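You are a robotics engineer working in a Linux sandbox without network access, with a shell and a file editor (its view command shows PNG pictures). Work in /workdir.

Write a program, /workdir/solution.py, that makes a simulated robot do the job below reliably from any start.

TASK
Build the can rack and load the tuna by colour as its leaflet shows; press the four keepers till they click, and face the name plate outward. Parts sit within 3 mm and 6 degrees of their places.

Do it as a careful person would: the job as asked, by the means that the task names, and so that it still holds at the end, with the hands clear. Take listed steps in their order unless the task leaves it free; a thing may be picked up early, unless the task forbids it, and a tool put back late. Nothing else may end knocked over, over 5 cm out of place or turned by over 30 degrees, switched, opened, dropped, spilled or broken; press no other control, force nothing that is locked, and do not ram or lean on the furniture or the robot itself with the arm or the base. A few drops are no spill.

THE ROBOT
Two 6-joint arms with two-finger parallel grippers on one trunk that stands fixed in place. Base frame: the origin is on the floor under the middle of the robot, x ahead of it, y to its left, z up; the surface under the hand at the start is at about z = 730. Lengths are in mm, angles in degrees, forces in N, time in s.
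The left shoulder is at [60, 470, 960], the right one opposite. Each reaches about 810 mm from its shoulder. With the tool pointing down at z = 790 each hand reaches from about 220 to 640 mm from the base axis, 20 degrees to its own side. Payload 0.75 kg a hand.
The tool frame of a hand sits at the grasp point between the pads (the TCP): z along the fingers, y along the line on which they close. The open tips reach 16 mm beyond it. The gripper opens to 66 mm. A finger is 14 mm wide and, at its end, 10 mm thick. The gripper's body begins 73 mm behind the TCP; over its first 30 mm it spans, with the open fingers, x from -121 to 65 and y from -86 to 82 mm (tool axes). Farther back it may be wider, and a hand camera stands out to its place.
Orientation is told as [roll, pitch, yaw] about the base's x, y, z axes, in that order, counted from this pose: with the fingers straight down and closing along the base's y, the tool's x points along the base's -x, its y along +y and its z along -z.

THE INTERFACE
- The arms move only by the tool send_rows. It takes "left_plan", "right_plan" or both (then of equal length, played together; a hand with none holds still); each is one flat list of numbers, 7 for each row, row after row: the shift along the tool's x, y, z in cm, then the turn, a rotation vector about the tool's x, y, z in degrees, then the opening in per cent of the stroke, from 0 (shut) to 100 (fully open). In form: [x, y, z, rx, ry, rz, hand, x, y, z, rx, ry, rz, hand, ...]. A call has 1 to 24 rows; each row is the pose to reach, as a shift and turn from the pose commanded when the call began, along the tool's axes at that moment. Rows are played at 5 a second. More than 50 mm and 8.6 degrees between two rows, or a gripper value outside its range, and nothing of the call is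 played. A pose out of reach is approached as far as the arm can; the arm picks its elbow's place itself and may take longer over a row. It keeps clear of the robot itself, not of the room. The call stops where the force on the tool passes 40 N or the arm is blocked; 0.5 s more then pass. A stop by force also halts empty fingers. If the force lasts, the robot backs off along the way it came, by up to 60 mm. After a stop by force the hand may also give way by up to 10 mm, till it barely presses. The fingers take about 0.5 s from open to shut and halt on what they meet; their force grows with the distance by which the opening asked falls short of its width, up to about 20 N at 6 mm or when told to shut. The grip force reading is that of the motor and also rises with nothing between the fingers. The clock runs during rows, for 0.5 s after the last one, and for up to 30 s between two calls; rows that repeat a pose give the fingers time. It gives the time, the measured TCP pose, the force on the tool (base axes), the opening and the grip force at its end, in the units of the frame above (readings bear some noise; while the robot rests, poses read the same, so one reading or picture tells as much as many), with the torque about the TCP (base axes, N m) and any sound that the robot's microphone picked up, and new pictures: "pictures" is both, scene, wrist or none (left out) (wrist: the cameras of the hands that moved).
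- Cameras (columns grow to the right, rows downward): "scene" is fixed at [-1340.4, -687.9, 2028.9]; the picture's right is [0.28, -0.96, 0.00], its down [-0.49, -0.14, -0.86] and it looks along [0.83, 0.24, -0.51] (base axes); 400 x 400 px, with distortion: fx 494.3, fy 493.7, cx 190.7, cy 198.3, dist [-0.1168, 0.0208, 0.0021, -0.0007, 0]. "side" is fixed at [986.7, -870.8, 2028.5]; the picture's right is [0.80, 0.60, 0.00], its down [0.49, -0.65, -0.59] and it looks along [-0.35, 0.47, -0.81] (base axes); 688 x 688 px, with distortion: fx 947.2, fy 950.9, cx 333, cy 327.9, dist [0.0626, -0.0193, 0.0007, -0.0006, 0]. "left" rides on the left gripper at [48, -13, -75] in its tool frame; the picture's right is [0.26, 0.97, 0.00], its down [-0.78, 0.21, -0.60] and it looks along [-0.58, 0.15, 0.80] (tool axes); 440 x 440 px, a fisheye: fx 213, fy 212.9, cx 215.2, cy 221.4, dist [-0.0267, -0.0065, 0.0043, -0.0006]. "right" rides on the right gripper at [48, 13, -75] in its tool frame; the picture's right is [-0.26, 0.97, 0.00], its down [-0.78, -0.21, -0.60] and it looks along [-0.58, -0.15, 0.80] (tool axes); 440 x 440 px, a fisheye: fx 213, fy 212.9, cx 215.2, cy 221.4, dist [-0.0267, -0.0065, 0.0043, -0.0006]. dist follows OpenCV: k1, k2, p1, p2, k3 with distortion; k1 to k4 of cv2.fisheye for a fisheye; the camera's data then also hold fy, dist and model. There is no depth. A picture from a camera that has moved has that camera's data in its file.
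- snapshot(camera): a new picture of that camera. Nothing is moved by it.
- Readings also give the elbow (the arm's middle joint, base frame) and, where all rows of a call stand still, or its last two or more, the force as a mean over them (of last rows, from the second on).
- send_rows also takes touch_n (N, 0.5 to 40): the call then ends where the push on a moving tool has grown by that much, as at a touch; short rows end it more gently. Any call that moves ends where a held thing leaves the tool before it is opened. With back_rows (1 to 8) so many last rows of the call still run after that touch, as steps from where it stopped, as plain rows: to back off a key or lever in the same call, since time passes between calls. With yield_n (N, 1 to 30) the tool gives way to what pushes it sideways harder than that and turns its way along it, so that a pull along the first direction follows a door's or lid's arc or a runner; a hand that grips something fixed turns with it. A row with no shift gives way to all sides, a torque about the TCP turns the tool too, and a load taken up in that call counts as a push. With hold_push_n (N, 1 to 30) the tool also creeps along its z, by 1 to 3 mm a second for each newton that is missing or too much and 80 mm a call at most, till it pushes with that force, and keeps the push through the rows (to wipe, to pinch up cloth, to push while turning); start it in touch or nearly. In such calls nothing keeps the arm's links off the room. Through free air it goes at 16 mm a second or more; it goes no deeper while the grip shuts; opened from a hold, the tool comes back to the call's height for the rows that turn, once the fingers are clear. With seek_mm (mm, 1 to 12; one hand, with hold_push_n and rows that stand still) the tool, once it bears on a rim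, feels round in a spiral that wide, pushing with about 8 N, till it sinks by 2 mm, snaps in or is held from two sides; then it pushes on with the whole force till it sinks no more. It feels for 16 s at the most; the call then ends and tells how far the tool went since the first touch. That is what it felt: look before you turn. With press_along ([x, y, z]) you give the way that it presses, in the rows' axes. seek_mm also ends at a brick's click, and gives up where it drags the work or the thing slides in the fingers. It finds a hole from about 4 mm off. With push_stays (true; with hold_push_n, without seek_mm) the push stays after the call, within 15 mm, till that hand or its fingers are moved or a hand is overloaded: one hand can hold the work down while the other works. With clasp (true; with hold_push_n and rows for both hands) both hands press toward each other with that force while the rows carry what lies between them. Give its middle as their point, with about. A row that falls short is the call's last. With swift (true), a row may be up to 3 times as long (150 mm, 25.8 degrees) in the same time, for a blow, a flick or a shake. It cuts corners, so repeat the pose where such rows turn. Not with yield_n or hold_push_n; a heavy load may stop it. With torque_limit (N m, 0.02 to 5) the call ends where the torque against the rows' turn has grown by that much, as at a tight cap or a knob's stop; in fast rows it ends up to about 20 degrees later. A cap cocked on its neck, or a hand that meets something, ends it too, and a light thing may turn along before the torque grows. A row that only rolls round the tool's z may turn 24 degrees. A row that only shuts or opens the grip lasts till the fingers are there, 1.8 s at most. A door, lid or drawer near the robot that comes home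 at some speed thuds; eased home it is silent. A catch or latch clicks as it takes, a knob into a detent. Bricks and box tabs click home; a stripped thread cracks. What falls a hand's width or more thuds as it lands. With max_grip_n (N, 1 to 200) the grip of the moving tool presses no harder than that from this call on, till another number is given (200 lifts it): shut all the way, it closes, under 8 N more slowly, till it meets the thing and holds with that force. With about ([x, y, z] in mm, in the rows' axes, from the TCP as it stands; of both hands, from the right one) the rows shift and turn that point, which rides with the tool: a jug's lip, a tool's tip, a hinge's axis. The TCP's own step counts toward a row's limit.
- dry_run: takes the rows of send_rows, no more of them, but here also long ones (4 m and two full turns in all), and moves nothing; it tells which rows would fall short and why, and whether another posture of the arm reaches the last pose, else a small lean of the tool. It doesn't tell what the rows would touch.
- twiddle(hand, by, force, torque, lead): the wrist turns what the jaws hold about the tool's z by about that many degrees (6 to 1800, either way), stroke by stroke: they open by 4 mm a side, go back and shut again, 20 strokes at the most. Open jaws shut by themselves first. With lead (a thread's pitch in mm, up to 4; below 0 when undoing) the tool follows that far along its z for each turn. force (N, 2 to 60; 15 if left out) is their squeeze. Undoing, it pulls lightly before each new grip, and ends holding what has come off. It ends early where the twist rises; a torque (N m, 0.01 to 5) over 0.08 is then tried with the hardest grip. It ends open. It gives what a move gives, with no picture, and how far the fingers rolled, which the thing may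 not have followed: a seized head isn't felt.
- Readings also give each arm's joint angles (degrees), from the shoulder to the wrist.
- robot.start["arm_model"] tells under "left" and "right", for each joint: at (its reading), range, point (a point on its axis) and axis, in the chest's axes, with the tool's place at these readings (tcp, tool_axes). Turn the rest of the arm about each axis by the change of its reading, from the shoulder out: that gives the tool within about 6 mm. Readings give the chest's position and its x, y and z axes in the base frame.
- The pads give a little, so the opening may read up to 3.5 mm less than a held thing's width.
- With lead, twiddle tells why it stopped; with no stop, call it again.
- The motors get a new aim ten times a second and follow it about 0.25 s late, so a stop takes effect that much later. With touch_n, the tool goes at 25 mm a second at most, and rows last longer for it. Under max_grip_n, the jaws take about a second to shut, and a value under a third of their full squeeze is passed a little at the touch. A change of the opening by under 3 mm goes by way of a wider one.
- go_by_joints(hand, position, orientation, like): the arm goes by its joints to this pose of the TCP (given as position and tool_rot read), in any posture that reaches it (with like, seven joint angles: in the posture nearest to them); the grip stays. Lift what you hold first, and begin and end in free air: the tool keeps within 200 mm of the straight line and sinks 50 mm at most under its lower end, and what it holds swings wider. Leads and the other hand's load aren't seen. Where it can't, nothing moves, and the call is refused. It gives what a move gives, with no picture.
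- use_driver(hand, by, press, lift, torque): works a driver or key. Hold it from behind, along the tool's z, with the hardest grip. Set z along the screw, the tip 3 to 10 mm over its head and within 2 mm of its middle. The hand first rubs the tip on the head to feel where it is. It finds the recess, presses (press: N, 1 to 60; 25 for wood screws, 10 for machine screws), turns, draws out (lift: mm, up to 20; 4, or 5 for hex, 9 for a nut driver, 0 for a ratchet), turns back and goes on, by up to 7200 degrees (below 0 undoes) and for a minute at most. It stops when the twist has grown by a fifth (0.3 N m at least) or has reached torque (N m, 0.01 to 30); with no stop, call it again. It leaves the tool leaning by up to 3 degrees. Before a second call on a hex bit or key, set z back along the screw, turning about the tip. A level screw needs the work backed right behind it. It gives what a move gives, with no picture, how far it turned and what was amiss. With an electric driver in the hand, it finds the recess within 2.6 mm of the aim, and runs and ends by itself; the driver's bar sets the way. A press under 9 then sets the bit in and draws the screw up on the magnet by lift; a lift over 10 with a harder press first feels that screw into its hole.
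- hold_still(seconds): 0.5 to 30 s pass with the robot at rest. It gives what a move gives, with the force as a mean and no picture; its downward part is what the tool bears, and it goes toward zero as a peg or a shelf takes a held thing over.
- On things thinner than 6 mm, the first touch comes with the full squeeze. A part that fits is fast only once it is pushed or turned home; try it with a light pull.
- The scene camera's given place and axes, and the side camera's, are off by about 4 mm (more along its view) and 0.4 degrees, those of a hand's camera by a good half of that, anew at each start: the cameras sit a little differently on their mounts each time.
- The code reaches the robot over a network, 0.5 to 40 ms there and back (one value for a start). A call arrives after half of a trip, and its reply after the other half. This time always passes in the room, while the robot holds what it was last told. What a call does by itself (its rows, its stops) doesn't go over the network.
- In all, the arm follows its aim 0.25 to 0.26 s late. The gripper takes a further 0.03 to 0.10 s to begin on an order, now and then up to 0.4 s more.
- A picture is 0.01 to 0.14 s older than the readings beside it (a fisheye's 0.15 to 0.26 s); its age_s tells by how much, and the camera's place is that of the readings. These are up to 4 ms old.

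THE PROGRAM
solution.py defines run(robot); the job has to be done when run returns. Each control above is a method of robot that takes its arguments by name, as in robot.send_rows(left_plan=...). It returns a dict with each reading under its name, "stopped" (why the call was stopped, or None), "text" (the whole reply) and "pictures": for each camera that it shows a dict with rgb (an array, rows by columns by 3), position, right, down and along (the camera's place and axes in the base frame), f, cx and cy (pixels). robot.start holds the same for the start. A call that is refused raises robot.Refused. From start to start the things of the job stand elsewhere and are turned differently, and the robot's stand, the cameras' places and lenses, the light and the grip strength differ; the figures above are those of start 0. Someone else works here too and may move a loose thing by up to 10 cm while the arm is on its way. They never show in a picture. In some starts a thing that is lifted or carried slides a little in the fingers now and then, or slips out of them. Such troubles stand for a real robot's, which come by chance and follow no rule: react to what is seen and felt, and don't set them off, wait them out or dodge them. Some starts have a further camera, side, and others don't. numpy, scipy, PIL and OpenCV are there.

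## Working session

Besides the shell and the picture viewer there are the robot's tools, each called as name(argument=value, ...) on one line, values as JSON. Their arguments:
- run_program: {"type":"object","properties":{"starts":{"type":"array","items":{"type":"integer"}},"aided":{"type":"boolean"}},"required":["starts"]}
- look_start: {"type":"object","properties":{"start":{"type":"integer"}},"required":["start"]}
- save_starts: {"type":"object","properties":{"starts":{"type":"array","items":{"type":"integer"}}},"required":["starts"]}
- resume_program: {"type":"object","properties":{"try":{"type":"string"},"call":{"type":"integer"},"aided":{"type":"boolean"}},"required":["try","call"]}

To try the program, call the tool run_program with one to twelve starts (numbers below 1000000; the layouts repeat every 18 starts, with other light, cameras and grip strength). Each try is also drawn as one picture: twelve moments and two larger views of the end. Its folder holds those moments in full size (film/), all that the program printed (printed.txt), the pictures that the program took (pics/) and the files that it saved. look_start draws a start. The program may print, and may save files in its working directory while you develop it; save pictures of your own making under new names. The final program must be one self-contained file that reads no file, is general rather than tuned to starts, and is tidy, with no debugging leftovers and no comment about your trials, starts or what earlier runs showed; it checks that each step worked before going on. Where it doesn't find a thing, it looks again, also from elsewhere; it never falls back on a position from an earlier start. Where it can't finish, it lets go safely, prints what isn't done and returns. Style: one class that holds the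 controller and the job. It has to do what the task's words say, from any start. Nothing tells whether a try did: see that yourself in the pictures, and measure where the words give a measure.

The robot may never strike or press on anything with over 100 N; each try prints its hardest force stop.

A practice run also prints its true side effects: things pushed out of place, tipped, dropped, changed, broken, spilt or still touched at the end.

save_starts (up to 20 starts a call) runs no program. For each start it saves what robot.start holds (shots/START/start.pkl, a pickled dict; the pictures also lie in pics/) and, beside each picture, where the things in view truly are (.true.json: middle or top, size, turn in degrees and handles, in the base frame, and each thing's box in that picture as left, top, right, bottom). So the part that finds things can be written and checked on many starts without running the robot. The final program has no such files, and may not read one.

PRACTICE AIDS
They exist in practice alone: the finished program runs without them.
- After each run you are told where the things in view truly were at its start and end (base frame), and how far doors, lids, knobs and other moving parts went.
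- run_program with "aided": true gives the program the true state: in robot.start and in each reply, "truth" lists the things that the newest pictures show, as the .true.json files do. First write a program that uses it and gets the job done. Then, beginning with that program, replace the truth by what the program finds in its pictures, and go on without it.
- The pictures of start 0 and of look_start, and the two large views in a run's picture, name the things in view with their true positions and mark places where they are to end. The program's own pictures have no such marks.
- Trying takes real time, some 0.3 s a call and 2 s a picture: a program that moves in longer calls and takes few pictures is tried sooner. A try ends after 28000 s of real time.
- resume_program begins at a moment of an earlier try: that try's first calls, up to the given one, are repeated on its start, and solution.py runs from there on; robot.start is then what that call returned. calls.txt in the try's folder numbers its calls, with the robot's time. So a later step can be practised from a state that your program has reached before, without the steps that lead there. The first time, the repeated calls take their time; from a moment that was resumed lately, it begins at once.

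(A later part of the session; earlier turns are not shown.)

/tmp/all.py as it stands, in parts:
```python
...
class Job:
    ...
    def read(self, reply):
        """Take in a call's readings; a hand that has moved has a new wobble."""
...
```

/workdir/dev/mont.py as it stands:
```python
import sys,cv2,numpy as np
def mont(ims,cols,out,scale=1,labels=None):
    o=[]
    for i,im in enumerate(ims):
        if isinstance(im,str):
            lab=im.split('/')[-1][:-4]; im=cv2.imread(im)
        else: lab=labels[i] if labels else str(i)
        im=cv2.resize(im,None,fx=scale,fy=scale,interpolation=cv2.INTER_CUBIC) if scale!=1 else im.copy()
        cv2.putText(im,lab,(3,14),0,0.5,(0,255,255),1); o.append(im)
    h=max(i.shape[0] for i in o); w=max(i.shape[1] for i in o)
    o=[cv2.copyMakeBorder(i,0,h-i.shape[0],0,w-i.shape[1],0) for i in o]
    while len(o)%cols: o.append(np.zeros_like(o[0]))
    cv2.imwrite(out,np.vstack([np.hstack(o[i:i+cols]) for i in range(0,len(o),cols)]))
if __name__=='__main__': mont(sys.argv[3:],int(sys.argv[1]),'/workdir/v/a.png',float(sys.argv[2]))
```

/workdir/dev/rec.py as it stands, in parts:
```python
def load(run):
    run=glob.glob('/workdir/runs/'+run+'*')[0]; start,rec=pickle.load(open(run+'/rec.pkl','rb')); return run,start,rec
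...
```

```bash
cd /workdir; cat src/j5_skills.py src/j6_job.py dev/t.py dev/lg.py
```

```text
    # ------------------------------------------------------------ handling the parts

    def goal(self, place):
        """Where a place is; one that rests on another goes with that one's part."""
        if place.base and place.base.part:
            return self.where(place.base.part) @ inv(place.base.local) @ place.local
        return self.where(self.plinth) @ place.local

    def grab(self, part, step):
        """Bring the hand to the part, correcting by sight, and shut it. Whether it holds the part."""
        arm, first, offered = step.arm, self.where(part), part.parent in self.arms

        def tool(back):
            return unrolled(part.kind, self.where(part), first) @ step.tool @ pose(-back * Z)

        near = next(back for back in range(4, 200, 4) if room(moved(tool(back), hand_balls(0)[:66]), [(part.shape, first)]) > 5)
        arm.grip = min(step.grasp.width + step.play, OPEN)
        if not self.travel(arm, tool(max(45, near + 10)), not offered):
            return False
        there = all((self.check(arm, part) or offered) and self.settle(arm, tool(back), step.play / 5) for back in [near] * (near < 32) + [0])
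        if there and (self.check(arm, part) is not False or offered) and self.settle(arm, tool(0), min(step.play / 4, 2.5), True):
            self.set_grip(arm, 0)
            if abs(arm.width + 0.7 - step.grasp.width) < min(3.5, 0.6 * step.grasp.width):
                held = inv(self.where(arm)) @ unrolled(part.kind, self.where(part), first) @ step.symmetry
                self.leave_stand(part)
                self.believe(part, arm, self.where(arm) @ squared(held, step.grasp.tool), (1.5, 0.4, 1.5), (1, 2, 1), self.where(arm) @ pose(PAD))
                arm.load, part.width, part.handled = part, step.grasp.width, True
                return True
            self.set_grip(arm, max(arm.width, step.grasp.width) + step.play)
        self.back_off(arm, 45)
        return False

    def back_off(self, arm, distance):
        """Draw the hand back along its fingers, or as far as the arm allows."""
        return any(self.glide(arm, self.where(arm) @ pose(-share * distance * Z), 15) for share in (1, 0.7, 0.4))

    def holds(self, arm, *marks):
        """Whether the hand still holds its part; a picture tells how."""
        if arm.load:
            arm.load.misses = 0 if self.check(arm, arm.load, *marks) else arm.load.misses + 1
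        return arm.load is not None

    def lose(self, arm):
        part, arm.load = arm.load, None
        self.believe(part, None, self.where(part), 20, 20)
        part.lost = True

    def pick(self, step):
        arm, part = step.arm, step.part
        if self.grab(part, step):
            self.glide(arm, shifted(self.where(arm), part.kind.lift * Z), 8)
            self.holds(arm)
        else:
            part.lost, part.failures = True, part.failures + 1

    def hand_over(self, part, step):
        giver, taker, width = part.parent, step.arm, part.width
        offer = step.at @ inv(part.local)
        if apart(self.laden_balls(giver, self.joints(giver, offer)), self.laden_balls(taker, taker.q)) < 60:
            self.park(taker)
        if self.travel(giver, offer, False) and self.holds(giver) and self.grab(part, step):
            giver.load = None
            self.set_grip(giver, width + 12)
            self.back_off(giver, 60)
            self.park(giver)
            self.holds(taker)

    def put(self, part, place, step):
        """Carry the part over its place, line it up by sight, seat it, let go and see that it sits."""
        arm, kind, first = part.parent, part.kind, part.local
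        marks = [self.plinth] + [other.part for other in self.places if other.part and other.name in ('side', 'rod')]

        def tool(by):
            return self.goal(place) @ by @ step.tool @ first @ inv(unrolled(kind, part.local, first))

        def lined_up(by):
            for _ in range(3):
                if not (self.glide(arm, tool(by)) and self.holds(arm, *marks)):
                    return False
                if np.linalg.norm(apply(self.where(arm), PAD) - apply(tool(by), PAD)) < 2.5:
                    break
            return True

        if not (self.travel(arm, tool(pose((kind.entry + 22) * Z))) and self.holds(arm, *marks)):
            return
        for attempt in range(4):
            way, clicks = seating(kind, attempt), self.clicks
            if not lined_up(way[0]):
                return
            self.seat(arm, [tool(by) for by in way], kind.push)
            if kind.name == 'keeper':
                for push in (16, 28):
                    if arm.load and self.clicks == clicks and self.height(part, place) < 7.5:
                        self.seat(arm, [tool(way[-1])], push)
            if not self.holds(arm, *marks):
                return
            if self.clicks > clicks if kind.name == 'keeper' else self.height(part, place) < 2.8:
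                self.let_go(arm, step.play)
                return self.judge(arm, part, place)
        self.glide(arm, shifted(self.where(arm), (kind.entry + 10) * Z), 8)

    def seat(self, arm, tools, push):
        """Go slowly through the tool poses and end by pushing down with this force."""
        stops = [stop for a, b in zip([self.where(arm), *tools], tools) for stop in between(a, b, 1.5, 1.0)]
        ramp = np.linspace(0, 1, int(push / 3) + 3)[1:]
        pushes = np.outer(np.r_[np.zeros(len(stops)), ramp], -push * Z)
        self.drive(arm, [self.joints(arm, stop) for stop in stops + stops[-1:] * len(ramp)], pushes)

    def height(self, part, place):
        """How far the part's highest end stands above where it belongs."""
        return apply(inv(self.goal(place)) @ self.where(part), np.outer((1, -1), part.kind.ends))[:, 2].max()

    def let_go(self, arm, play):
        part, arm.load = arm.load, None
        self.drive(arm, [arm.q], [0 * Z])
        self.believe(part, self.plinth, self.where(part), 1.5, 1.5)
        self.set_grip(arm, part.width + min(play, 12))
        self.back_off(arm, 55)

    def judge(self, arm, part, place):
        """Count the place as filled if the part is seen to sit in it."""
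        seen = self.check(arm, part, self.plinth)
        for tilt, heading in ((25, 0), (25, 45), (25, -45)):
            view = None if seen else self.look_at(self.goal(place)[:3, 3], 230, tilt, heading)
            if view:
                self.observe(view, self.plinth)
                seen = self.follow(view, part)
        shift, angle = misfit(part.kind, inv(self.goal(place)) @ self.where(part))
        if seen and (np.abs(shift) < (3.5, 2.6, 3.5)).all() and np.linalg.norm(angle) < 5:
            part.place, place.part = place, part
        else:
            part.place, place.part, part.lost = None, None, not seen

    # ------------------------------------------------------------ the job

    def survey(self):
        """Find the plinth, the mat and the parts on and beside it."""
        view = self.find_plinth((530, -30))
        if view is None:
            return False
        self.lay_mat(view)
        standing = ['rod', 'side', 'plate', 'can']
        for number, look in enumerate(TOUR + ROUND[:10]):
            if number < len(TOUR) or self.lacking(standing):
                self.look_over(*look, self.lacking(standing) + [self.kinds['keeper']], False)
        return True

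    def loose(self, place):
        """The parts that could fill the place; if one of them is in a hand, only that."""
        parts = [part for part in self.parts
                 if part.kind.name == place.name and place.colour in (None, part.colour) and not part.place and part.failures < 4]
        return [part for part in parts if part.parent in self.arms] or parts

    def advance(self, place, parts):
        """Do the next stage of bringing one of the parts to the place. False if there is no way."""
        if parts[0].parent in self.arms:
            steps = self.plan(parts, place)
            if steps and len(steps) == 2:
                self.put(parts[0], place, steps[1])
            elif steps:
                self.hand_over(parts[0], steps[1])
            return steps is not None
        lost, astray = [part for part in parts if part.lost], [part for part in parts if part.handled]
        steps = None if lost else astray and self.plan(astray, place) or self.plan(parts, place)
        if steps is None:
            part = min(lost or parts, key=lambda part: part.failures)
            part.failures += not lost
            self.inspect(part)
        elif place.name == 'keeper' and not steps[0].part.inspected:
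            self.inspect(steps[0].part)
        else:
            self.pick(steps[0])
        return True

    def fill(self, place):
        """Bring a fitting part to the place, stage by stage, from however things stand."""
        looks = iter(TOUR + ROUND)
        for _ in range(24):
            while not (place.part or self.loose(place)) and (look := next(looks, None)):
                self.look_over(*look, [self.kinds[place.name]], True)
            if place.part or not (self.loose(place) and self.advance(place, self.loose(place))):
                break
        if all(other.part for other in self.places if other.name == place.name):
            for phantom in [part for part in self.parts if part.kind.name == place.name and not part.place]:
                self.forget(phantom)
        return place.part is not None

    def work(self):
        if self.survey() and all(self.fill(place) for place in self.places):
            for arm in self.arms:
                self.park(arm)


# ---- dev tail
import pickle, time, traceback, os
ONLY = None
STATE = None
CAP = 800
#CONFIG
T0 = time.time()
class Tap:
    def __init__(s, robot):
        s.r, s.start, s.Refused, s.rec, s.t, s.truth, s.pics = robot, robot.start, robot.Refused, [], 0, {}, 0
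    def __getattr__(s, name):
        def call(**k):
            if len(s.rec) > CAP: raise RuntimeError('cap')
            reply = getattr(s.r, name)(**k)
            s.rec.append((name, k, {a: ({c: {e: f for e, f in d.items() if e != 'rgb'} for c, d in b.items()} if a == 'pictures' and b else b) for a, b in reply.items()}))
            s.t = reply.get('time', s.t); s.last = reply if 'time' in reply else getattr(s, 'last', None)
            if name == 'snapshot': s.pics += 1; s.truth = reply.get('truth') or []
            extra = [l for l in reply.get('text', '').split('\n') if any(w in l.lower() for w in ('sound', 'click', 'thud', 'heard', 'short', 'reach'))]
            if reply.get('stopped') or extra: log('!! %s %s %s' % (name, reply.get('stopped'), extra))
            return reply
        return call
LOG = Record(f=None, depth=0, job=None, hook=None)
def log(text):
    r = LOG.job.robot
    LOG.f.write('%3d p%-3d %4.0fs %s%s\n' % (len(r.rec), r.pics, r.t, ' ' * LOG.depth, text)); LOG.f.flush()
def v(a, n=1): return '(' + ' '.join('%.*f' % (n, x) for x in np.ravel(a)) + ')'
def tag(x):
    if isinstance(x, Record):
        if hasattr(x, 'grasp'): return '%s[%s]%s c%.1f play%s' % (x.arm.name[0].upper(), v(apply(x.grasp.tool, PAD), 0), v(x.grasp.tool[:3, 2]), x.cost, getattr(x, 'play', ''))
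        if hasattr(x, 'kind'): return '%s%d' % (x.kind.name, x.slot.start // 6)
        if hasattr(x, 'shoulder'): return x.name[0].upper()
        if hasattr(x, 'number'): return '#%d%s' % (x.number, x.name)
        if hasattr(x, 'rgb'): return 'view'
        return getattr(x, 'name', 'rec')
    if isinstance(x, list): return '[' + ', '.join(map(tag, x[:4])) + ']' if x and not isinstance(x[0], (np.ndarray, tuple)) else '[%d]' % len(x)
    if isinstance(x, np.ndarray): return v(x[:3, 3] if x.shape == (4, 4) else x, 0)
    if isinstance(x, float): return '%.1f' % x
    return '' if callable(x) else str(x)
WORDS = {'side': 'stepped side', 'rod': 'collared rod', 'can': 'tuna', 'plate': 'name plate', 'plinth': 'plinth'}
def state(job, part):
    at = job.where(part); out = 'share %.2f' % part.share
    if part.parent in job.arms: out += ' held ' + v(gap(inv(part.local), part.grip0)) if hasattr(part, 'grip0') else ''
    place = getattr(job, 'current', None)
    if place is not None and job.plinth:
        rel = inv(job.goal(place)) @ at
        if np.linalg.norm(rel[:3, 3]) < 60: out += ' vs place ' + ''.join(map(v, misfit(part.kind, rel)))
    truth = job.robot.truth or []; mid = apply(at, part.shape.middle)
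    same = [t for t in truth if WORDS.get(part.kind.name, '?') in t['name'] and 'centre' in t]; pl = [t for t in truth if 'plinth' in t['name']]
    if same:
        t = min(same, key=lambda t: np.linalg.norm(mid - t['centre'])); err = mid - t['centre']
        if pl: err = err - (apply(job.where(job.plinth), (0, 0, -10)) - pl[0]['centre'])
        out += ' err%s %s tilt %s' % ('P' if pl else '', v(err), t.get('tilt'))
    return out
def wrap_method(name, after=None, before=False):
    f = getattr(Job, name)
    def g(self, *a, **k):
        if before: log('%s %s' % (name, ' '.join(map(tag, a)))); LOG.depth += 1
        t0 = time.process_time(); out = f(self, *a, **k)
        if before: LOG.depth -= 1
        text = after(self, out, *a) if after else ''
        if text is not None: log('%s%s -> %s %s%s' % (name, '' if before else ' ' + ' '.join(map(tag, a[:2])), tag(out), text, ' [%.0fs cpu]' % (time.process_time() - t0) if time.process_time() - t0 > 8 else ''))
        if LOG.hook: LOG.hook(self, name, out, a)
        return out
    setattr(Job, name, g)
def after_grab(job, out, part, step):
    if out: part.grip0 = inv(part.local)
    return 'width %.1f' % step.arm.width
def force(job, arm): return 'F' + v(job.robot.last[arm.name + '_wrist_force'], 0)
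_fill = Job.fill
def fill(job, place):
    if ONLY is not None and place.number not in ONLY: return True
    job.current = place
    return _fill(job, place)
Job.fill = fill
for n in ('fill', 'put', 'hand_over', 'pick', 'inspect', 'look_over', 'press', 'set_down', 'review'):
    if hasattr(Job, n): wrap_method(n, lambda *a: None, True)
wrap_method('grab', after_grab)
wrap_method('plan'); wrap_method('lose'); wrap_method('forget')
wrap_method('discover', lambda j, o, *a: ' '.join('%s%s%.2f' % (p.colour or '', v(j.where(p)[:3, 3], 0), p.share) for p in o) if o else None)
wrap_method('check', lambda j, o, arm, part, *a: state(j, part) + ''.join(' MISS' + tag(m) for m in a if m.misses))
wrap_method('seat', lambda j, o, arm, tools, *a: 'left ' + v(apply(j.where(arm), PAD) - apply(tools[-1], PAD)) + force(j, arm) + ' push %.0f' % a[0])
wrap_method('judge', lambda j, o, arm, part, place: 'OK' if place.part else 'REJECTED')
for n in ('travel', 'glide'): wrap_method(n, lambda j, o, *a: None if o else '')
wrap_method('picture', lambda *a: None)
def run(robot):
    LOG.f = open('log.txt', 'w'); tap = Tap(robot)
    if STATE: job = pickle.loads(STATE); job.robot = tap
    else: job = Job(tap)
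    LOG.job = job
    try:
        if STATE: all(job.fill(place) for place in job.places)
        else: job.work()
    except Exception:
        log(traceback.format_exc())
    finally:
        pickle.dump((robot.start, tap.rec), open('rec.pkl', 'wb'))
    print('done', sum(p.part is not None for p in job.places), len(tap.rec), 'cpu %.0f wall %.0f' % (time.process_time(), time.time() - T0))
import sys,glob,re
run=glob.glob('/workdir/runs/'+sys.argv[1]+'*')[0]; L=open(run+'/log.txt').read().splitlines()
def short(l):
    l=re.sub(r'^ *(\d+) p(\d+) +\d+s +',r'\1/\2 ',l); l=l.replace('-> True share ','').replace('-> None ','').replace('keeper','ke').replace(' vs place ',' @').replace('play','p').replace('-0.0','0').replace('0.0 ','0 ').replace('discover view','disc')
    l=re.sub(r'^(\S+ plan) \[.*?\] \S+',r'\1',l); l=re.sub(r'\[\((\S+ \S+ \S+)\)\]\(\S+ \S+ \S+\)',r'(\1)',l)
    if '-h' not in sys.argv: l=re.sub(r' held \(.*?\)','',l)
    return re.sub(' +',' ',l).strip()[:150]
if len(sys.argv)>3 and sys.argv[2][0]!='-':
    for l in L:
        m=re.match(r' *(\d+) p',l)
        if (m and int(sys.argv[2])<=int(m[1])<=int(sys.argv[3])): print(short(l))
else:
    out=[]; cur=None
    for l in L:
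        m=re.match(r' *(\d+) p\d+ +\d+s +(\S+) ?(\S*)',l)
        if not m:
            if 'Error' in l: out.append(' '+l[:80])
            continue
        n,w,a=m.groups()
        if w=='fill': out.append(' %s:%s '%(n,a[1:].replace('keeper','ke')[:4]))
        elif w in('pick','hand_over','inspect','look_over','set_down'): out.append({'pick':'P','hand_over':'H','inspect':'I','look_over':'o','set_down':'D'}[w])
        elif w=='put': out.append('T')
        elif w=='seat': out.append('s')
        elif w=='!!': out.append('*' if 'snap' in l else '!')
        elif w=='lose': out.append('LOSE')
        elif w=='judge' and 'REJ' in l: out.append('X')
        elif '-> False' in l: out.append({'check':'c','grab':'g','travel':'t','glide':'l'}.get(w,'?'))
        elif w=='plan' and '-> None' in l: out.append('N')
        if 'MISS' in l: out.append('m')
    print(run[-7:],''.join(out))
```

```bash
cd /workdir; for s in 0 5 7 9 10 12; do python dev/lg.py 012_start$s; done; grep -h '!!' runs/012_start*/log.txt runs/011*/log.txt | grep -v 'heard: snap' | cut -c1-420 | head -40
```

```text
_start0 ooooooooooooooooo 39:0sid PcgIPcgIPcgIPHTs 106:1sid PTs 126:2rod PHTs 163:3rod PHTs 199:4rod PHtgHtgHtgHTsm 242:5rod PTs 261:6ke IP!!gII!tIIP!gIP!!!!!!!!!!gI!P!lgIPHHHTss*s 417:7ke IPT*s 441:8ke P!LOSElIPgIPTmmsmmm*sm 503:9ke NINININININININIooIPT*s 557:10pl ooooooooooooooooooooooooooooPTs 633:11ca PcgI ValueError: a cannot be empty unless no samples are taken
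_start5 ooooooooooooooooo 40:0sid PHtgHtgHcccTs 80:1sid PTs 100:2rod PTs 119:3rod PTs 139:4rod PTs 162:5rod PTs 182:6ke IPHT*s 215:7ke IPT*s 237:8ke IIIIPHTs*s! 284:9ke IINININININININININININIoooNINININININIoooooooooooNIooooooooNIooooooooooooNIooo
_start7 ooooooooooooooooo 41:0sid PHcccTs 76:1sid PTs 97:2rod PTs 118:3rod PTs 141:4rod PTs 162:5rod PTms 186:6ke IP!gII!t!I!I!P!!l!gI!I!!NI!!NI!I!!NI!!t!o!!o!!o!oooooI!!!!NI!!!!NI!!!!NII!!!!oo!!o!!o!!o!!ooooo!!o!tIP!!!!gIP!!gI!!!!I!!
_start9 oooooooo 21:0sid PHTs 60:1sid PTs 82:2rod PTs 103:3rod PTs 121:4rod PTs 141:5rod PTs 160:6ke IPHT*sm 194:7ke IIPT*s 218:8ke PT*s 239:9ke IPHHT*s 290:10pl PTs 309:11ca PTs 326:12ca PTs 343:13ca PTs 362:14ca PTs 380:15ca PTs 398:16ca NI ValueError: a cannot be empty unless no samples are taken
start10 ooooooo 19:0sid PHccccTsss 66:1sid PTs 84:2rod PT!LOSEtIPTs 120:3rod PTs 139:4rod PTmms 163:5rod PcgIPTs 187:6ke IPHTss*s 234:7ke IIPT*s 259:8ke IPHTm*sm 304:9ke PT*s 325:10pl PTs 346:11ca PTs 366:12ca PN
start12 ooooooo 19:0sid PHcccTs 60:1sid PTs 80:2rod PHTs 115:3rod PTscXPTmmsmmmmsmmmsmmsmTmmsmmmsmmmmsmmsmTmmsmmsmmsmmsmTmmsmmsmsmsTmmmsmmsmmmsmsTmsmmsmmmsmmmsmTmmsmmsmmsmmsmTmmsmmmsmmsmmsmTmmsmmmsmmsmmsmTmmsmmmmsmmsmlTmmmsmmmsmmsmmmmsmTmsmmmsmmsmmsmTmsmmmsmmsmmmsmTmmsmmmsmmsmlTmmmmsmmsmmmsmmmmsmTsmsmmsmmsmTmsmmsmsmmsmTmmsmsmsmsmTsmsmmsmmsmTmmsmmmsmmmsmlTmmsmmmsmmsmmsm
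265 p95   690s   !! send_rows None ["right hand out of reach, approached as far as the arm can: row 24 (row 24: the arm would meet the robot's body; short by 5.0 mm and 5.0 degrees)"]
266 p95   691s   !! send_rows None ["right hand out of reach, approached as far as the arm can: row 1 (row 1: the arm would meet the robot's body; short by 5.0 mm and 6.0 degrees)"]
286 p100  750s   !! send_rows stopped in row 5 (right hand): the force on the tool passed its limit at 41 N (the readings are from after the stop); the commanded pose is now the measured one []
306 p105  789s   !! send_rows None ["right hand out of reach, approached as far as the arm can: row 1 (row 1: the arm can't take that pose from this posture; short by 0.0 mm and 4.0 degrees)"]
313 p107  814s   !! send_rows None ["right hand out of reach, approached as far as the arm can: row 1 (row 1: the arm would meet the robot's body; short by 14.0 mm and 1.0 degrees)"]
314 p107  815s   !! send_rows None ["right hand out of reach, approached as far as the arm can: row 1 (row 1: the arm would meet the robot's body; short by 11.0 mm and 3.0 degrees)"]
315 p107  816s   !! send_rows None ["right hand out of reach, approached as far as the arm can: row 1 (row 1: the arm would meet the robot's body; short by 11.0 mm and 3.0 degrees)"]
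317 p108  817s   !! send_rows None ["right hand out of reach, approached as far as the arm can: row 1 (row 1: the arm would meet the robot's body; short by 16.0 mm and 4.0 degrees)"]
318 p108  817s   !! send_rows None ["right hand out of reach, approached as far as the arm can: row 1 (row 1: the arm would meet the robot's body; short by 19.0 mm and 4.0 degrees)"]
319 p108  818s   !! send_rows None ["right hand out of reach, approached as far as the arm can: row 1 (row 1: the arm would meet the robot's body; short by 19.0 mm and 4.0 degrees)"]
321 p109  819s   !! send_rows None ["right hand out of reach, approached as far as the arm can: row 1 (row 1: the arm would meet the robot's body; short by 19.0 mm and 4.0 degrees)"]
322 p109  820s   !! send_rows None ["right hand out of reach, approached as far as the arm can: row 1 (row 1: the arm would meet the robot's body; short by 19.0 mm and 4.0 degrees)"]
323 p109  821s   !! send_rows None ["right hand out of reach, approached as far as the arm can: row 1 (row 1: the arm would meet the robot's body; short by 19.0 mm and 4.0 degrees)"]
326 p109  824s   !! send_rows None ["right hand out of reach, approached as far as the arm can: row 1 (row 1: the arm would meet the robot's body; short by 46.0 mm and 6.0 degrees)"]
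327 p109  826s   !! send_rows None ["right hand out of reach, approached as far as the arm can: row 1 (row 1: the arm would meet the robot's body; short by 42.0 mm and 2.0 degrees)"]
333 p111  848s   !! send_rows stopped in row 4 (right hand): the force on the tool passed its limit at 47 N (the readings are from after the stop); the commanded pose is now the measured one []
456 p150 1075s   !! send_rows stopped in row 1 (right hand): the force on the tool passed its limit at 42 N (the readings are from after the stop); the commanded pose is now the measured one []
 96 p36   268s   !! send_rows stopped in row 9 (left hand): the held thing left the tool; the commanded pose is now the measured one []
282 p110  669s   !! send_rows None ['heard: pop']
190 p72   502s   !! send_rows None ["right hand out of reach, approached as far as the arm can: row 17 (row 17: the arm would meet the robot's body; short by 2.0 mm and 4.0 degrees)"]
209 p76   561s   !! send_rows stopped in row 21 (right hand): the force on the tool passed its limit at 43 N (the readings are from after the stop); the commanded pose is now the measured one []
212 p76   569s   !! send_rows None ['right hand out of reach, approached as far as the arm can: row 8 (row 8: joint 4 at its end (1 is at the shoulder); short by 18.0 mm and 7.0 degrees)']
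214 p77   576s   !! send_rows None ['right hand out of reach, approached as far as the arm can: row 6 (row 6: joint 4 at its end (1 is at the shoulder); short by 23.0 mm and 5.0 degrees)']
218 p79   590s   !! send_rows None ['right hand out of reach, approached as far as the arm can: row 9 (row 9: joint 5 at its end (1 is at the shoulder); short by 23.0 mm and 5.0 degrees)']
220 p80   596s   !! send_rows None ['right hand out of reach, approached as far as the arm can: row 5 (row 5: joint 5 at its end (1 is at the shoulder); short by 22.0 mm and 5.0 degrees)']
221 p80   597s   !! send_rows None ['right hand out of reach, approached as far as the arm can: row 2 (row 2: joint 5 at its end (1 is at the shoulder); short by 9.0 mm and 2.0 degrees)']
224 p81   601s   !! send_rows None ['right hand out of reach, approached as far as the arm can: row 9 (row 9: joint 4 at its end (1 is at the shoulder); short by 20.0 mm and 7.0 degrees)']
225 p81   602s   !! send_rows None ['right hand out of reach, approached as far as the arm can: row 1 (row 1: joint 4 at its end (1 is at the shoulder); short by 21.0 mm and 6.0 degrees)']
228 p82   612s   !! send_rows None ['right hand out of reach, approached as far as the arm can: row 4 (row 4: joint 5 at its end (1 is at the shoulder); short by 40.0 mm and 7.0 degrees)']
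230 p83   617s   !! send_rows None ['right hand out of reach, approached as far as the arm can: row 1 (row 1: joint 5 at its end (1 is at the shoulder); short by 14.0 mm and 7.0 degrees)']
232 p84   623s   !! send_rows None ['right hand out of reach, approached as far as the arm can: row 1 (row 1: joint 5 at its end (1 is at the shoulder); short by 18.0 mm and 6.0 degrees)']
235 p85   631s   !! send_rows None ['right hand out of reach, approached as far as the arm can: row 4 (row 4: joint 4, 5 at its end (1 is at the shoulder); short by 4.0 mm and 6.0 degrees)']
237 p86   636s   !! send_rows None ['right hand out of reach, approached as far as the arm can: row 1 (row 1: joint 4, 5 at its end (1 is at the shoulder); short by 22.0 mm and 5.0 degrees)']
239 p87   642s   !! send_rows None ['right hand out of reach, approached as far as the arm can: row 1 (row 1: joint 4, 5 at its end (1 is at the shoulder); short by 18.0 mm and 8.0 degrees)']
242 p88   647s   !! send_rows None ['right hand out of reach, approached as far as the arm can: row 1 (row 1: joint 4 at its end (1 is at the shoulder); short by 2.0 mm and 3.0 degrees)']
244 p89   651s   !! send_rows stopped in row 3 (right hand): the force on the tool passed its limit at 42 N (the readings are from after the stop); the commanded pose is now the measured one ['right hand out of reach, approached as far as the arm can: row 2 (row 2: joint 2, 4, 5 at its end (1 is at the shoulder); short by 33.0 mm and 8.0 degrees)']
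245 p89   654s   !! go_by_joints stopped (right hand): the force on the tool passed its limit at 40 N (the readings are from after the stop); the commanded pose is now the measured one []
247 p89   660s   !! send_rows None ['right hand out of reach, approached as far as the arm can: row 1 (row 1: joint 4 at its end (1 is at the shoulder); short by 17.0 mm and 5.0 degrees)']
249 p90   664s   !! send_rows None ["right hand out of reach, approached as far as the arm can: row 1 (row 1: the arm can't take that pose from this posture; short by 6.0 mm and 2.0 degrees)"]
250 p90   664s   !! send_rows None ['right hand out of reach, approached as far as the arm can: row 2 (row 2: joint 4 at its end (1 is at the shoulder); short by 8.0 mm and 3.0 degrees)']
```

```bash
cd /workdir; cat dev/mock.py dev/m2.py dev/rec.py dev/world.py dev/p2.py dev/tools.py; ls runs/012_start7 runs/012_start7/film
```

```text
class Mock:
    class Refused(Exception): pass
    def __init__(s,n):
        s.start=pickle.load(open(f'/workdir/shots/{n}/start.pkl','rb')); s.start['truth']=json.load(open(f'/workdir/shots/{n}/pics/000_scene.true.json'))['things']
        s.arms={k:new_arm(s.start,k) for k in ('left','right')}; s.t=0; s.calls=0; s.pics=0; s.rng=np.random.default_rng(n); s.width_of=lambda name,w: w
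        for k,a in s.arms.items(): a.cmd=tool_pose(s.start,k); a.q=angles(a,a.cmd); a.w=66; a.asked=66
    def to(s,a,T,j):
        a.cmd=T; c=angles(a,T); assert c[2]>3,('reach',c); sag,play=lag(a,c); c=c+sag+j; a.q=np.clip(a.q,c-play,c+play)
    def reply(s):
        r={'stopped':None,'time':s.t,'text':''}; s.calls+=1
        for k,a in s.arms.items():
            T=chain(a,a.q)[0]; r[k+'_position']=T[:3,3].round(1); r[k+'_tool_rot']=Rotation.from_matrix(T[:3,:3]@DOWN).as_euler('xyz',degrees=True).round(1); r[k+'_width']=a.w; r[k+'_wrist_force']=[0,0,0]; r[k+'_ft_torque']=[0,0,0]
        return r
    def send_rows(s,**k):
        for n,a in s.arms.items():
            if n+'_plan' in k:
                rows=np.reshape(k[n+'_plan'],(-1,7)); assert 1<=len(rows)<=24; c0=a.cmd; j=s.rng.uniform(-1,1,6)*[.05,.05,.05,.3,.3,.3]
                for r in rows:
                    T=c0@pose(r[:3]*10,turn(r[3:6])); g=gap(T,a.cmd); assert np.linalg.norm(g[:3])<50 and np.linalg.norm(g[3:])<8.6 and 0<=r[6]<=100,('row',g); s.to(a,T,j)
                    if abs(r[6]*.66-a.asked)>1e-6: a.asked=r[6]*.66; a.w=s.width_of(n,a.asked)
        s.t+=.5+.2*len(rows); return s.reply()
    def go_by_joints(s,hand,position,orientation,like=None):
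        s.to(s.arms[hand],pose(position,Rotation.from_euler('xyz',orientation,degrees=True).as_matrix()@DOWN),0); s.t+=1; return s.reply()
    def snapshot(s,camera): s.pics+=1; return {'pictures':s.start['pictures']}
# dry test of the skills on the kinematic mock with perfect sight
exec(open('/workdir/dev/world.py').read()); exec(open('/workdir/dev/t.py').read()); os.chdir('/tmp')
job=world(int(sys.argv[1])); m=job.robot; job.robot=Tap(m); LOG.f=open('/tmp/log.txt','w'); LOG.job=job
Job.observe=lambda s,v,p: True
Job.inspect=lambda s,p: vars(p).update(inspected=True,lost=False)
g=Job.grab
def grab(s,part,step):
    m.width_of=lambda n,w: max(w,step.grasp.width-1.5); return g(s,part,step)
Job.grab=grab
Job.judge=lambda s,arm,part,place: (vars(part).update(place=place),vars(place).update(part=part),s.believe(part,s.plinth,s.goal(place),1,1))
se=Job.seat
def seat(s,*a): s.clicks+=1; se(s,*a)
Job.seat=seat
for p in job.places: print(p.name[:2],int(job.fill(p)),end=' ',flush=True)
print(m.calls,m.pics,m.t)
def load(run):
    run=glob.glob('/workdir/runs/'+run+'*')[0]; start,rec=pickle.load(open(run+'/rec.pkl','rb')); return run,start,rec
def picfile(run,k,cam):
    return f'{run}/pics/{k:03d}_{cam}.png'
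class Replay:
    class Refused(Exception): pass
    def __init__(s,run):
        s.run,s.start,s.rec=load(run); s.k=0; s.files=sorted(f for f in glob.glob(s.run+'/pics/*.png') if not os.path.basename(f).startswith('000')); s.n=0
    def next(s):
        if s.k>=len(s.rec): raise StopIteration
        name,kw,r=s.rec[s.k]; s.k+=1
        if name=='snapshot':
            cam=kw['camera']; f=s.files[s.n]; s.n+=1; assert f.endswith(cam+'.png'),f
            r=dict(r,pictures={cam:dict(r['pictures'][cam],rgb=cv2.imread(f)[...,::-1])})
        return name,kw,r
    def __getattr__(s,name):
        def call(**k):
            n,kw,r=s.next(); assert n==name,('diverged',s.k,n,name); return r
        return call
def open_loop(job):
    """next recorded picture, whatever the code asked for"""
    R=job.robot
    while R.rec[R.k][0]!='snapshot': job.read(R.next()[2])
    return job.picture(job.arms[R.rec[R.k][1]['camera']=='right'])
def overlay(job,view,scale=1.5,parts=None,crop=None):
    back=inv(job.camera(view.arm)); im=draw(view,[],scale,mask=False)
    for k,p in enumerate(parts or job.parts):
        at=back@job.where(p); rows=visible(view,p.shape,at,job.screens(view.arm,p))
        for px in project(view,apply(at,rows[:,0])): cv2.circle(im,tuple((((px+.5)*scale-.5)*16).round().astype(int)),9,[(0,0,255),(255,0,255),(0,255,0),(0,128,255)][k%4],-1,cv2.LINE_AA,4)
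    if crop: im=im[int(crop[0]*scale):int(crop[1]*scale),int(crop[2]*scale):int(crop[3]*scale)]
    return im
exec(open('/workdir/dev/tools.py').read()); exec(open('/workdir/dev/mock.py').read())
COL={(-162,-189):'green',(-162,-251):'blue',(-162,-313):'red',(-162,-375):'green',(-52,-189):'yellow',(-52,-251):'red',(-52,-313):'blue',(-52,-375):'yellow'}
def world(n):
    m=Mock(n); job=Job(m); T=m.start['truth']; p=[t for t in T if t['name']=='bamboo plinth'][0]; c=np.array(p['centre'])
    job.plinth=job.add_part(job.kinds['plinth'],pose((c[0],c[1],762),yaw=p['yaw']+90),1,1)
    if n==3: c=c+(-20,14,0)
    job.mat=job.add_part(mat_kind(),pose((c[0]-42,c[1]-3,742)),1,1); job.fixtures.append(Record(shape=surroundings(),parent=job.mat,local=np.eye(4)))
    def add(name,x,y,yaw=0,rest=0,z=742,col=None):
        K=job.kinds[name]; q=job.add_part(K,pose((c[0]+x,c[1]+y,z),yaw=yaw)@K.rests[rest],1,1); q.colour=col
        if K.stand: job.fixtures.append(Record(shape=K.stand,parent=q,local=np.eye(4)))
    for x in (28,80): add('side',x,282,-90)
    for x in (-178,-138,-98,-58): add('rod',x,282)
    add('plate',-161,0,col='blue')
    for (x,y),col in COL.items(): add('can',x,y,col=col)
    r=np.random.default_rng(n)
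    for k,(x,y,z) in enumerate(((25,-240,742),(-80,-460,730),(-205,-100,742),(110,-440,730))): add('keeper',x,y,r.uniform(0,360),(0,0,0,n%3)[k],z)
    return job
exec(open('/workdir/dev/world.py').read())
for n in map(int,sys.argv[1:]):
    job=world(n); out=[]; t0=time.time()
    for place in leaflet():
        t=time.time(); c=[p for p in job.parts if p.kind.name==place.name and p.parent is None and place.colour in (None,p.colour)]
        pl=job.plan(c,place)
        if pl: p=pl[0].part; out.append('%s:%s%.0f'%(place.name[:2],''.join(s.arm.name[0] for s in pl[:-1]).upper(),sum(s.cost for s in pl))+''.join('/%.0f'%k if k>1 else '' for k in [np.linalg.norm(turn_vector(inv(s.symmetry@s.grasp.tool)@s.tool)) for s in (pl[0],pl[-1])]))
        else: p=c[0]; out.append('%s:NONE(%d,%d)'%(place.name[:2],sum(len(job.stations(a,p,job.where(p),p.kind.grasps,16)) for a in job.arms),sum(len(job.stations(a,p,job.where(job.plinth)@place.local,p.kind.grasps,p.kind.skew)) for a in job.arms)))
        if time.time()-t>3: out[-1]+='[%.0fs]'%(time.time()-t)
        job.leave_stand(p); job.believe(p,job.plinth,job.where(job.plinth)@place.local,1,1)
    print(n,'%.0fs'%(time.time()-t0),*out,flush=True)
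import json,glob,pickle,time,os,sys
open('/tmp/all.py','w').write(''.join(open(_f).read() for _f in sorted(glob.glob('/workdir/src/*.py')))); exec(compile(open('/tmp/all.py').read(),'/tmp/all.py','exec'))
np.set_printoptions(linewidth=220,suppress=True,precision=2)
sys.path.insert(0,'/workdir/dev')
from mont import mont
def loadpic(path):
    d=json.load(open(path+'.json')); d['rgb']=cv2.imread(path+'.png')[...,::-1]; return d
def readpose(p): return pose(p['position'],Rotation.from_matrix(np.array([p[k] for k in ('right','down','along')]).T).as_matrix())
def draw(v,items,scale=2,crop=None,others=(),gamma=.8,mask=True):
    im=cv2.resize((255*(v.rgb[...,::-1]/255)**gamma).astype(np.uint8),None,fx=scale,fy=scale,interpolation=cv2.INTER_CUBIC)
    if mask:
        c,_=cv2.findContours(cv2.resize(v.free.astype(np.uint8),None,fx=scale,fy=scale),cv2.RETR_LIST,cv2.CHAIN_APPROX_NONE); cv2.drawContours(im,c,-1,(255,128,0),1)
    for k,(shape,at) in enumerate(items):
        rows=visible(v,shape,at,others)
        if not len(rows): continue
        for p,s in zip(project(v,apply(at,rows[:,0])),rows[:,2].any(axis=1)):
            cv2.circle(im,tuple((((p+.5)*scale-.5)*16).round().astype(int)),14,[(0,0,255),(255,0,255),(0,255,0),(0,128,255)][k%4] if s else (255,255,0),-1,cv2.LINE_AA,4)
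    if crop: im=im[int(crop[0]*scale):int(crop[1]*scale),int(crop[2]*scale):int(crop[3]*scale)]
    return im
def mount(side):
    k=-1 if side=='left' else 1
    al=unit([-.5792,-.1543*k,.8004]); ri=unit([-.2575*k,.9663,0]); 
    return pose((48,13*k,-75),Rotation.from_matrix(np.array([ri,np.cross(al,ri),al]).T).as_matrix())
def calib(v,m,side,width=66):
    at=inv(m); S=spread(np.eye(4),(1.8,1.8,3.2),.2,at[:3,3]); f=fit_shape(v,finger_outline(width,1 if side=='left' else -1),at,S@S.T); return f
runs/012_start7:
calls.txt
film
film.png
log.txt
pics
printed.txt
rec.pkl
solution.py

runs/012_start7/film:
00_0s.png
01_60s.png
02_113s.png
03_159s.png
04_222s.png
05_283s.png
06_352s.png
07_443s.png
08_561s.png
09_665s.png
10_838s.png
11_1032s.png
```

View /workdir/start0/pics/000_scene.png

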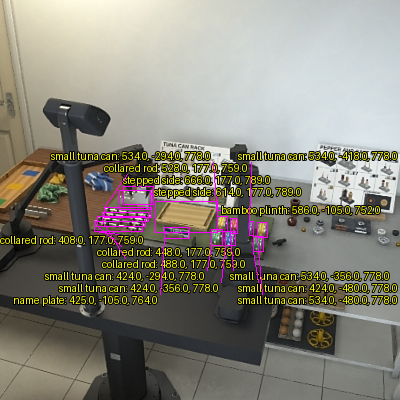

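View /workdir/shots/7/pics/000_scene.png

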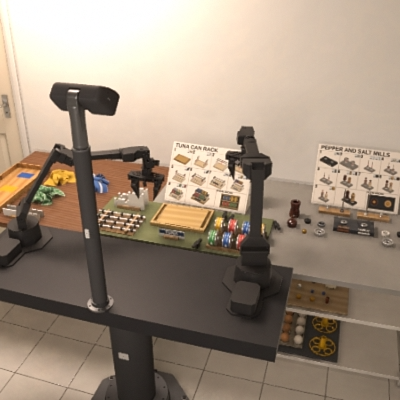

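View /workdir/start0/pics/000_side.png

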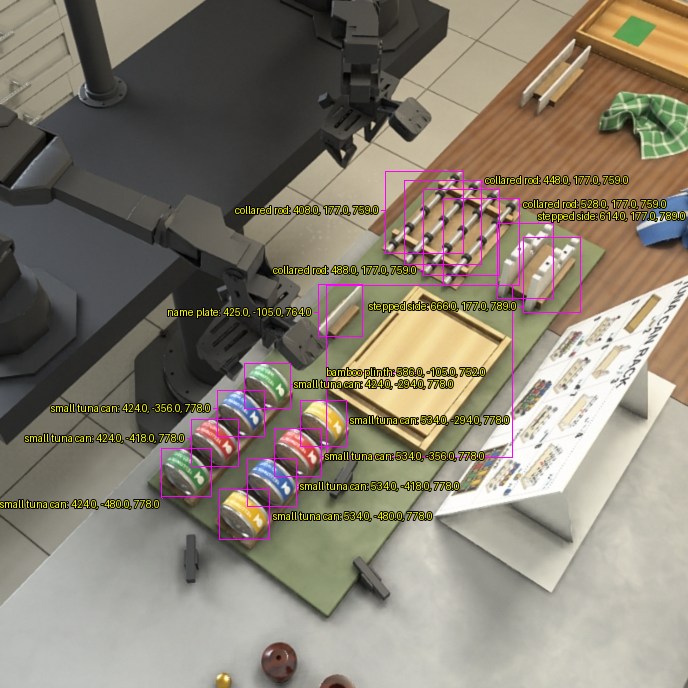

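```bash
cd /workdir; cat > dev/b1.py <<'E'
exec(open('/workdir/dev/tools.py').read())
def back(path,px,z):
    d=json.load(open(path+'.json')); K=np.array([[d['f'],0,d['cx']],[0,d['fy'],d['cy']],[0,0,1]])
    u=cv2.undistortPoints(np.float32(px).reshape(-1,1,2),K,np.array(d['dist'])).reshape(-1,2)
    r=np.c_[u,np.ones(len(u))]@np.array([d['right'],d['down'],d['along']]); p=np.array(d['position'])
    return p+r*((z-p[2])/r[:,2:])
for z in (820,833,840):
    print(z,back('start0/pics/000_side',[(447,6),(8,447),(300,150),(103,92)],z).round().tolist())
    print(z,back('shots/7/pics/000_scene',[(293,267),(276,347),(0,289),(100,303),(100,243)],z).round().tolist())
E
python dev/b1.py; python - <<'E'
import cv2
a=cv2.imread('/workdir/shots/0/pics/000_side.png'); cv2.imwrite('/workdir/v/a.png',cv2.resize((255*(a[:500,:500]/255)**.5).astype('uint8'),None,fx=2,fy=2,interpolation=cv2.INTER_CUBIC))
E
python dev/lg.py 012_start7 186 215; python dev/lg.py 012_start0 261 335
```

```text
820 [[160.0, 625.0, 820.0], [215.0, -618.0, 820.0], [176.0, 111.0, 820.0], [-219.0, 8.0, 820.0]]
820 [[203.0, -602.0, 820.0], [-224.0, -602.0, 820.0], [-241.0, 385.0, 820.0], [-197.0, 6.0, 820.0], [136.0, 169.0, 820.0]]
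833 [[169.0, 609.0, 833.0], [224.0, -621.0, 833.0], [184.0, 101.0, 833.0], [-206.0, -1.0, 833.0]]
833 [[185.0, -603.0, 833.0], [-237.0, -603.0, 833.0], [-254.0, 372.0, 833.0], [-210.0, -2.0, 833.0], [119.0, 159.0, 833.0]]
840 [[174.0, 600.0, 840.0], [228.0, -622.0, 840.0], [189.0, 95.0, 840.0], [-199.0, -6.0, 840.0]]
840 [[176.0, -603.0, 840.0], [-244.0, -604.0, 840.0], [-260.0, 366.0, 840.0], [-217.0, -6.0, 840.0], [110.0, 154.0, 840.0]]
186/71 check L rod27 0.76 @(0.2 0.8 0.4)(0.2 0 0.4)
186/71 judge L rod27 OK
186/71 fill #6ke
186/71 plan -> [R(27 0 7) c1.8 p22, L(0 0 3) c4.6 p16, L(0 0 3) c1.3 p22]
186/71 inspect ke6
189/72 forget ke6
189/72 disc ke -> [ke29] (342 -181 752)0.77
189/72 plan -> [R(27 0 7) c1.8 p22, L(0 0 3) c4.5 p16, L(0 0 3) c1.3 p22]
189/72 pick R(27 0 7) c1.8 p22
190/72 !! send_rows None ["right hand out of reach, approached as far as the arm can: row 17 (row 17: the arm would meet the robot's body; short by 2.
192/73 check R ke29 0.63
196/74 check R ke29 0.65
200/75 check R ke29 0.76
206/75 grab ke29 R(27 0 7) c1.8 p22 -> False width 34.0
206/75 inspect ke29
208/76 forget ke29
208/76 disc ke -> [ke30] (350 -149 752)0.69
208/76 plan -> [R(26 0 8) c1.7 p22, L(0 0 3) c5.1 p16, L(0 0 3) c1.3 p22]
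208/76 inspect ke14
209/76 !! send_rows stopped in row 21 (right hand): the force on the tool passed its limit at 43 N (the readings are from after the stop); the command
210/76 travel R (584 -480 829) -> False
212/76 !! send_rows None ['right hand out of reach, approached as far as the arm can: row 8 (row 8: joint 4 at its end (1 is at the shoulder); short b
213/77 forget ke14
213/77 plan -> [R(25 0 8) c1.8 p22, L(0 0 3) c5.2 p16, L(0 0 3) c1.8 p22]
213/77 inspect ke22
214/77 !! send_rows None ['right hand out of reach, approached as far as the arm can: row 6 (row 6: joint 4 at its end (1 is at the shoulder); short b
215/78 forget ke22
215/78 disc ke -> [ke31] (597 -487 741)0.77
215/78 plan -> [R(26 0 8) c1.8 p22, L(0 0 3) c5.1 p16, L(0 0 3) c1.3 p22]
215/78 inspect ke31
261/94 check L rod20 0.79 @(0.4 -1.0 0.3)(0.1 0 0.1)
261/94 judge L rod20 OK
261/94 fill #6ke
261/94 plan -> [R(27 0 7) c1.8 p22, L(0 0 3) c4.4 p16, L(0 0 3) c6.3 p22]
261/94 inspect ke6
264/95 forget ke6
264/95 disc ke -> [ke30] (375 -201 754)0.83
264/95 plan -> [R(27 0 7) c1.7 p22, L(0 0 3) c4.4 p16, L(0 0 3) c6.3 p22]
264/95 pick R(27 0 7) c1.7 p22
265/95 !! send_rows None ["right hand out of reach, approached as far as the arm can: row 24 (row 24: the arm would meet the robot's body; short by 5.
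266/95 !! send_rows None ["right hand out of reach, approached as far as the arm can: row 1 (row 1: the arm would meet the robot's body; short by 5.0 
267/96 check R ke30 0.71
271/97 check R ke30 0.60
275/98 check R ke30 0.65
281/98 grab ke30 R(27 0 7) c1.7 p22 -> False width 34.1
281/98 inspect ke30
283/99 forget ke30
283/99 disc ke -> [ke31] (374 -219 751)0.74
283/99 plan -> [R(26 0 8) c1.7 p22, L(0 0 3) c4.7 p16, L(0 0 3) c6.3 p22]
283/99 inspect ke13
285/100 forget ke13
286/100 !! send_rows stopped in row 5 (right hand): the force on the tool passed its limit at 41 N (the readings are from after the stop); the command
287/100 travel R (580 -308 946) -> False
287/100 plan -> [R(26 0 8) c1.7 p22, L(0 0 3) c4.8 p16, L(0 0 3) c6.3 p22]
287/100 inspect ke15
289/101 forget ke15
289/101 disc ke -> [ke32] (475 -600 741)0.71
289/101 plan -> [R(27 0 7) c1.9 p22, L(0 0 3) c4.4 p16, L(0 0 3) c6.3 p22]
289/101 inspect ke32
291/102 forget ke32
291/102 disc ke -> [ke33] (475 -600 742)0.78
291/102 plan -> [R(26 0 8) c1.6 p22, L(0 0 3) c4.7 p16, L(0 0 3) c6.3 p22]
291/102 pick R(26 0 8) c1.6 p22
293/103 check R ke33 0.72
297/104 check R ke33 0.70
301/105 check R ke33 0.75
306/105 !! send_rows None ["right hand out of reach, approached as far as the arm can: row 1 (row 1: the arm can't take that pose from this posture; s
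307/105 grab ke33 R(26 0 8) c1.6 p22 -> False width 33.6
307/105 inspect ke33
309/106 forget ke33
309/106 disc ke -> [ke34] (476 -605 741)0.73
309/106 plan -> [R(26 -3 6) c4.8 p22, L(0 0 3) c4.0 p16, L(0 0 3) c6.3 p22]
309/106 pick R(26 -3 6) c4.8 p22
312/107 check R ke31 0.56
313/107 !! send_rows None ["right hand out of reach, approached as far as the arm can: row 1 (row 1: the arm would meet the robot's body; short by 14.
314/107 !! send_rows None ["right hand out of reach, approached as far as the arm can: row 1 (row 1: the arm would meet the robot's body; short by 11.
315/107 !! send_rows None ["right hand out of reach, approached as far as the arm can: row 1 (row 1: the arm would meet the robot's body; short by 11.
316/108 check R ke31 0.56
317/108 !! send_rows None ["right hand out of reach, approached as far as the arm can: row 1 (row 1: the arm would meet the robot's body; short by 16.
318/108 !! send_rows None ["right hand out of reach, approached as far as the arm can: row 1 (row 1: the arm would meet the robot's body; short by 19.
319/108 !! send_rows None ["right hand out of reach, approached as far as the arm can: row 1 (row 1: the arm would meet the robot's body; short by 19.
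320/109 check R ke31 0.59
321/109 !! send_rows None ["right hand out of reach, approached as far as the arm can: row 1 (row 1: the arm would meet the robot's body; short by 19.
322/109 !! send_rows None ["right hand out of reach, approached as far as the arm can: row 1 (row 1: the arm would meet the robot's body; short by 19.
323/109 !! send_rows None ["right hand out of reach, approached as far as the arm can: row 1 (row 1: the arm would meet the robot's body; short by 19.
326/109 !! send_rows None ["right hand out of reach, approached as far as the arm can: row 1 (row 1: the arm would meet the robot's body; short by 46.
326/109 grab ke31 R(26 -3 6) c4.8 p22 -> False width 33.3
326/109 inspect ke31
327/109 !! send_rows None ["right hand out of reach, approached as far as the arm can: row 1 (row 1: the arm would meet the robot's body; short by 42.
328/110 forget ke31
328/110 disc ke -> [ke35] (375 -219 749)0.64
328/110 plan -> [R(25 0 8) c4.5 p22, L(0 0 3) c5.1 p16, L(0 0 3) c6.3 p22]
328/110 pick R(25 0 8) c4.5 p22
332/111 check R ke34 0.62
333/111 !! send_rows stopped in row 4 (right hand): the force on the tool passed its limit at 47 N (the readings are from after the stop); the command
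334/111 glide R (502 -617 775) -> False
335/111 grab ke34 R(25 0 8) c4.5 p22 -> False width 34.0
335/111 inspect ke34
```

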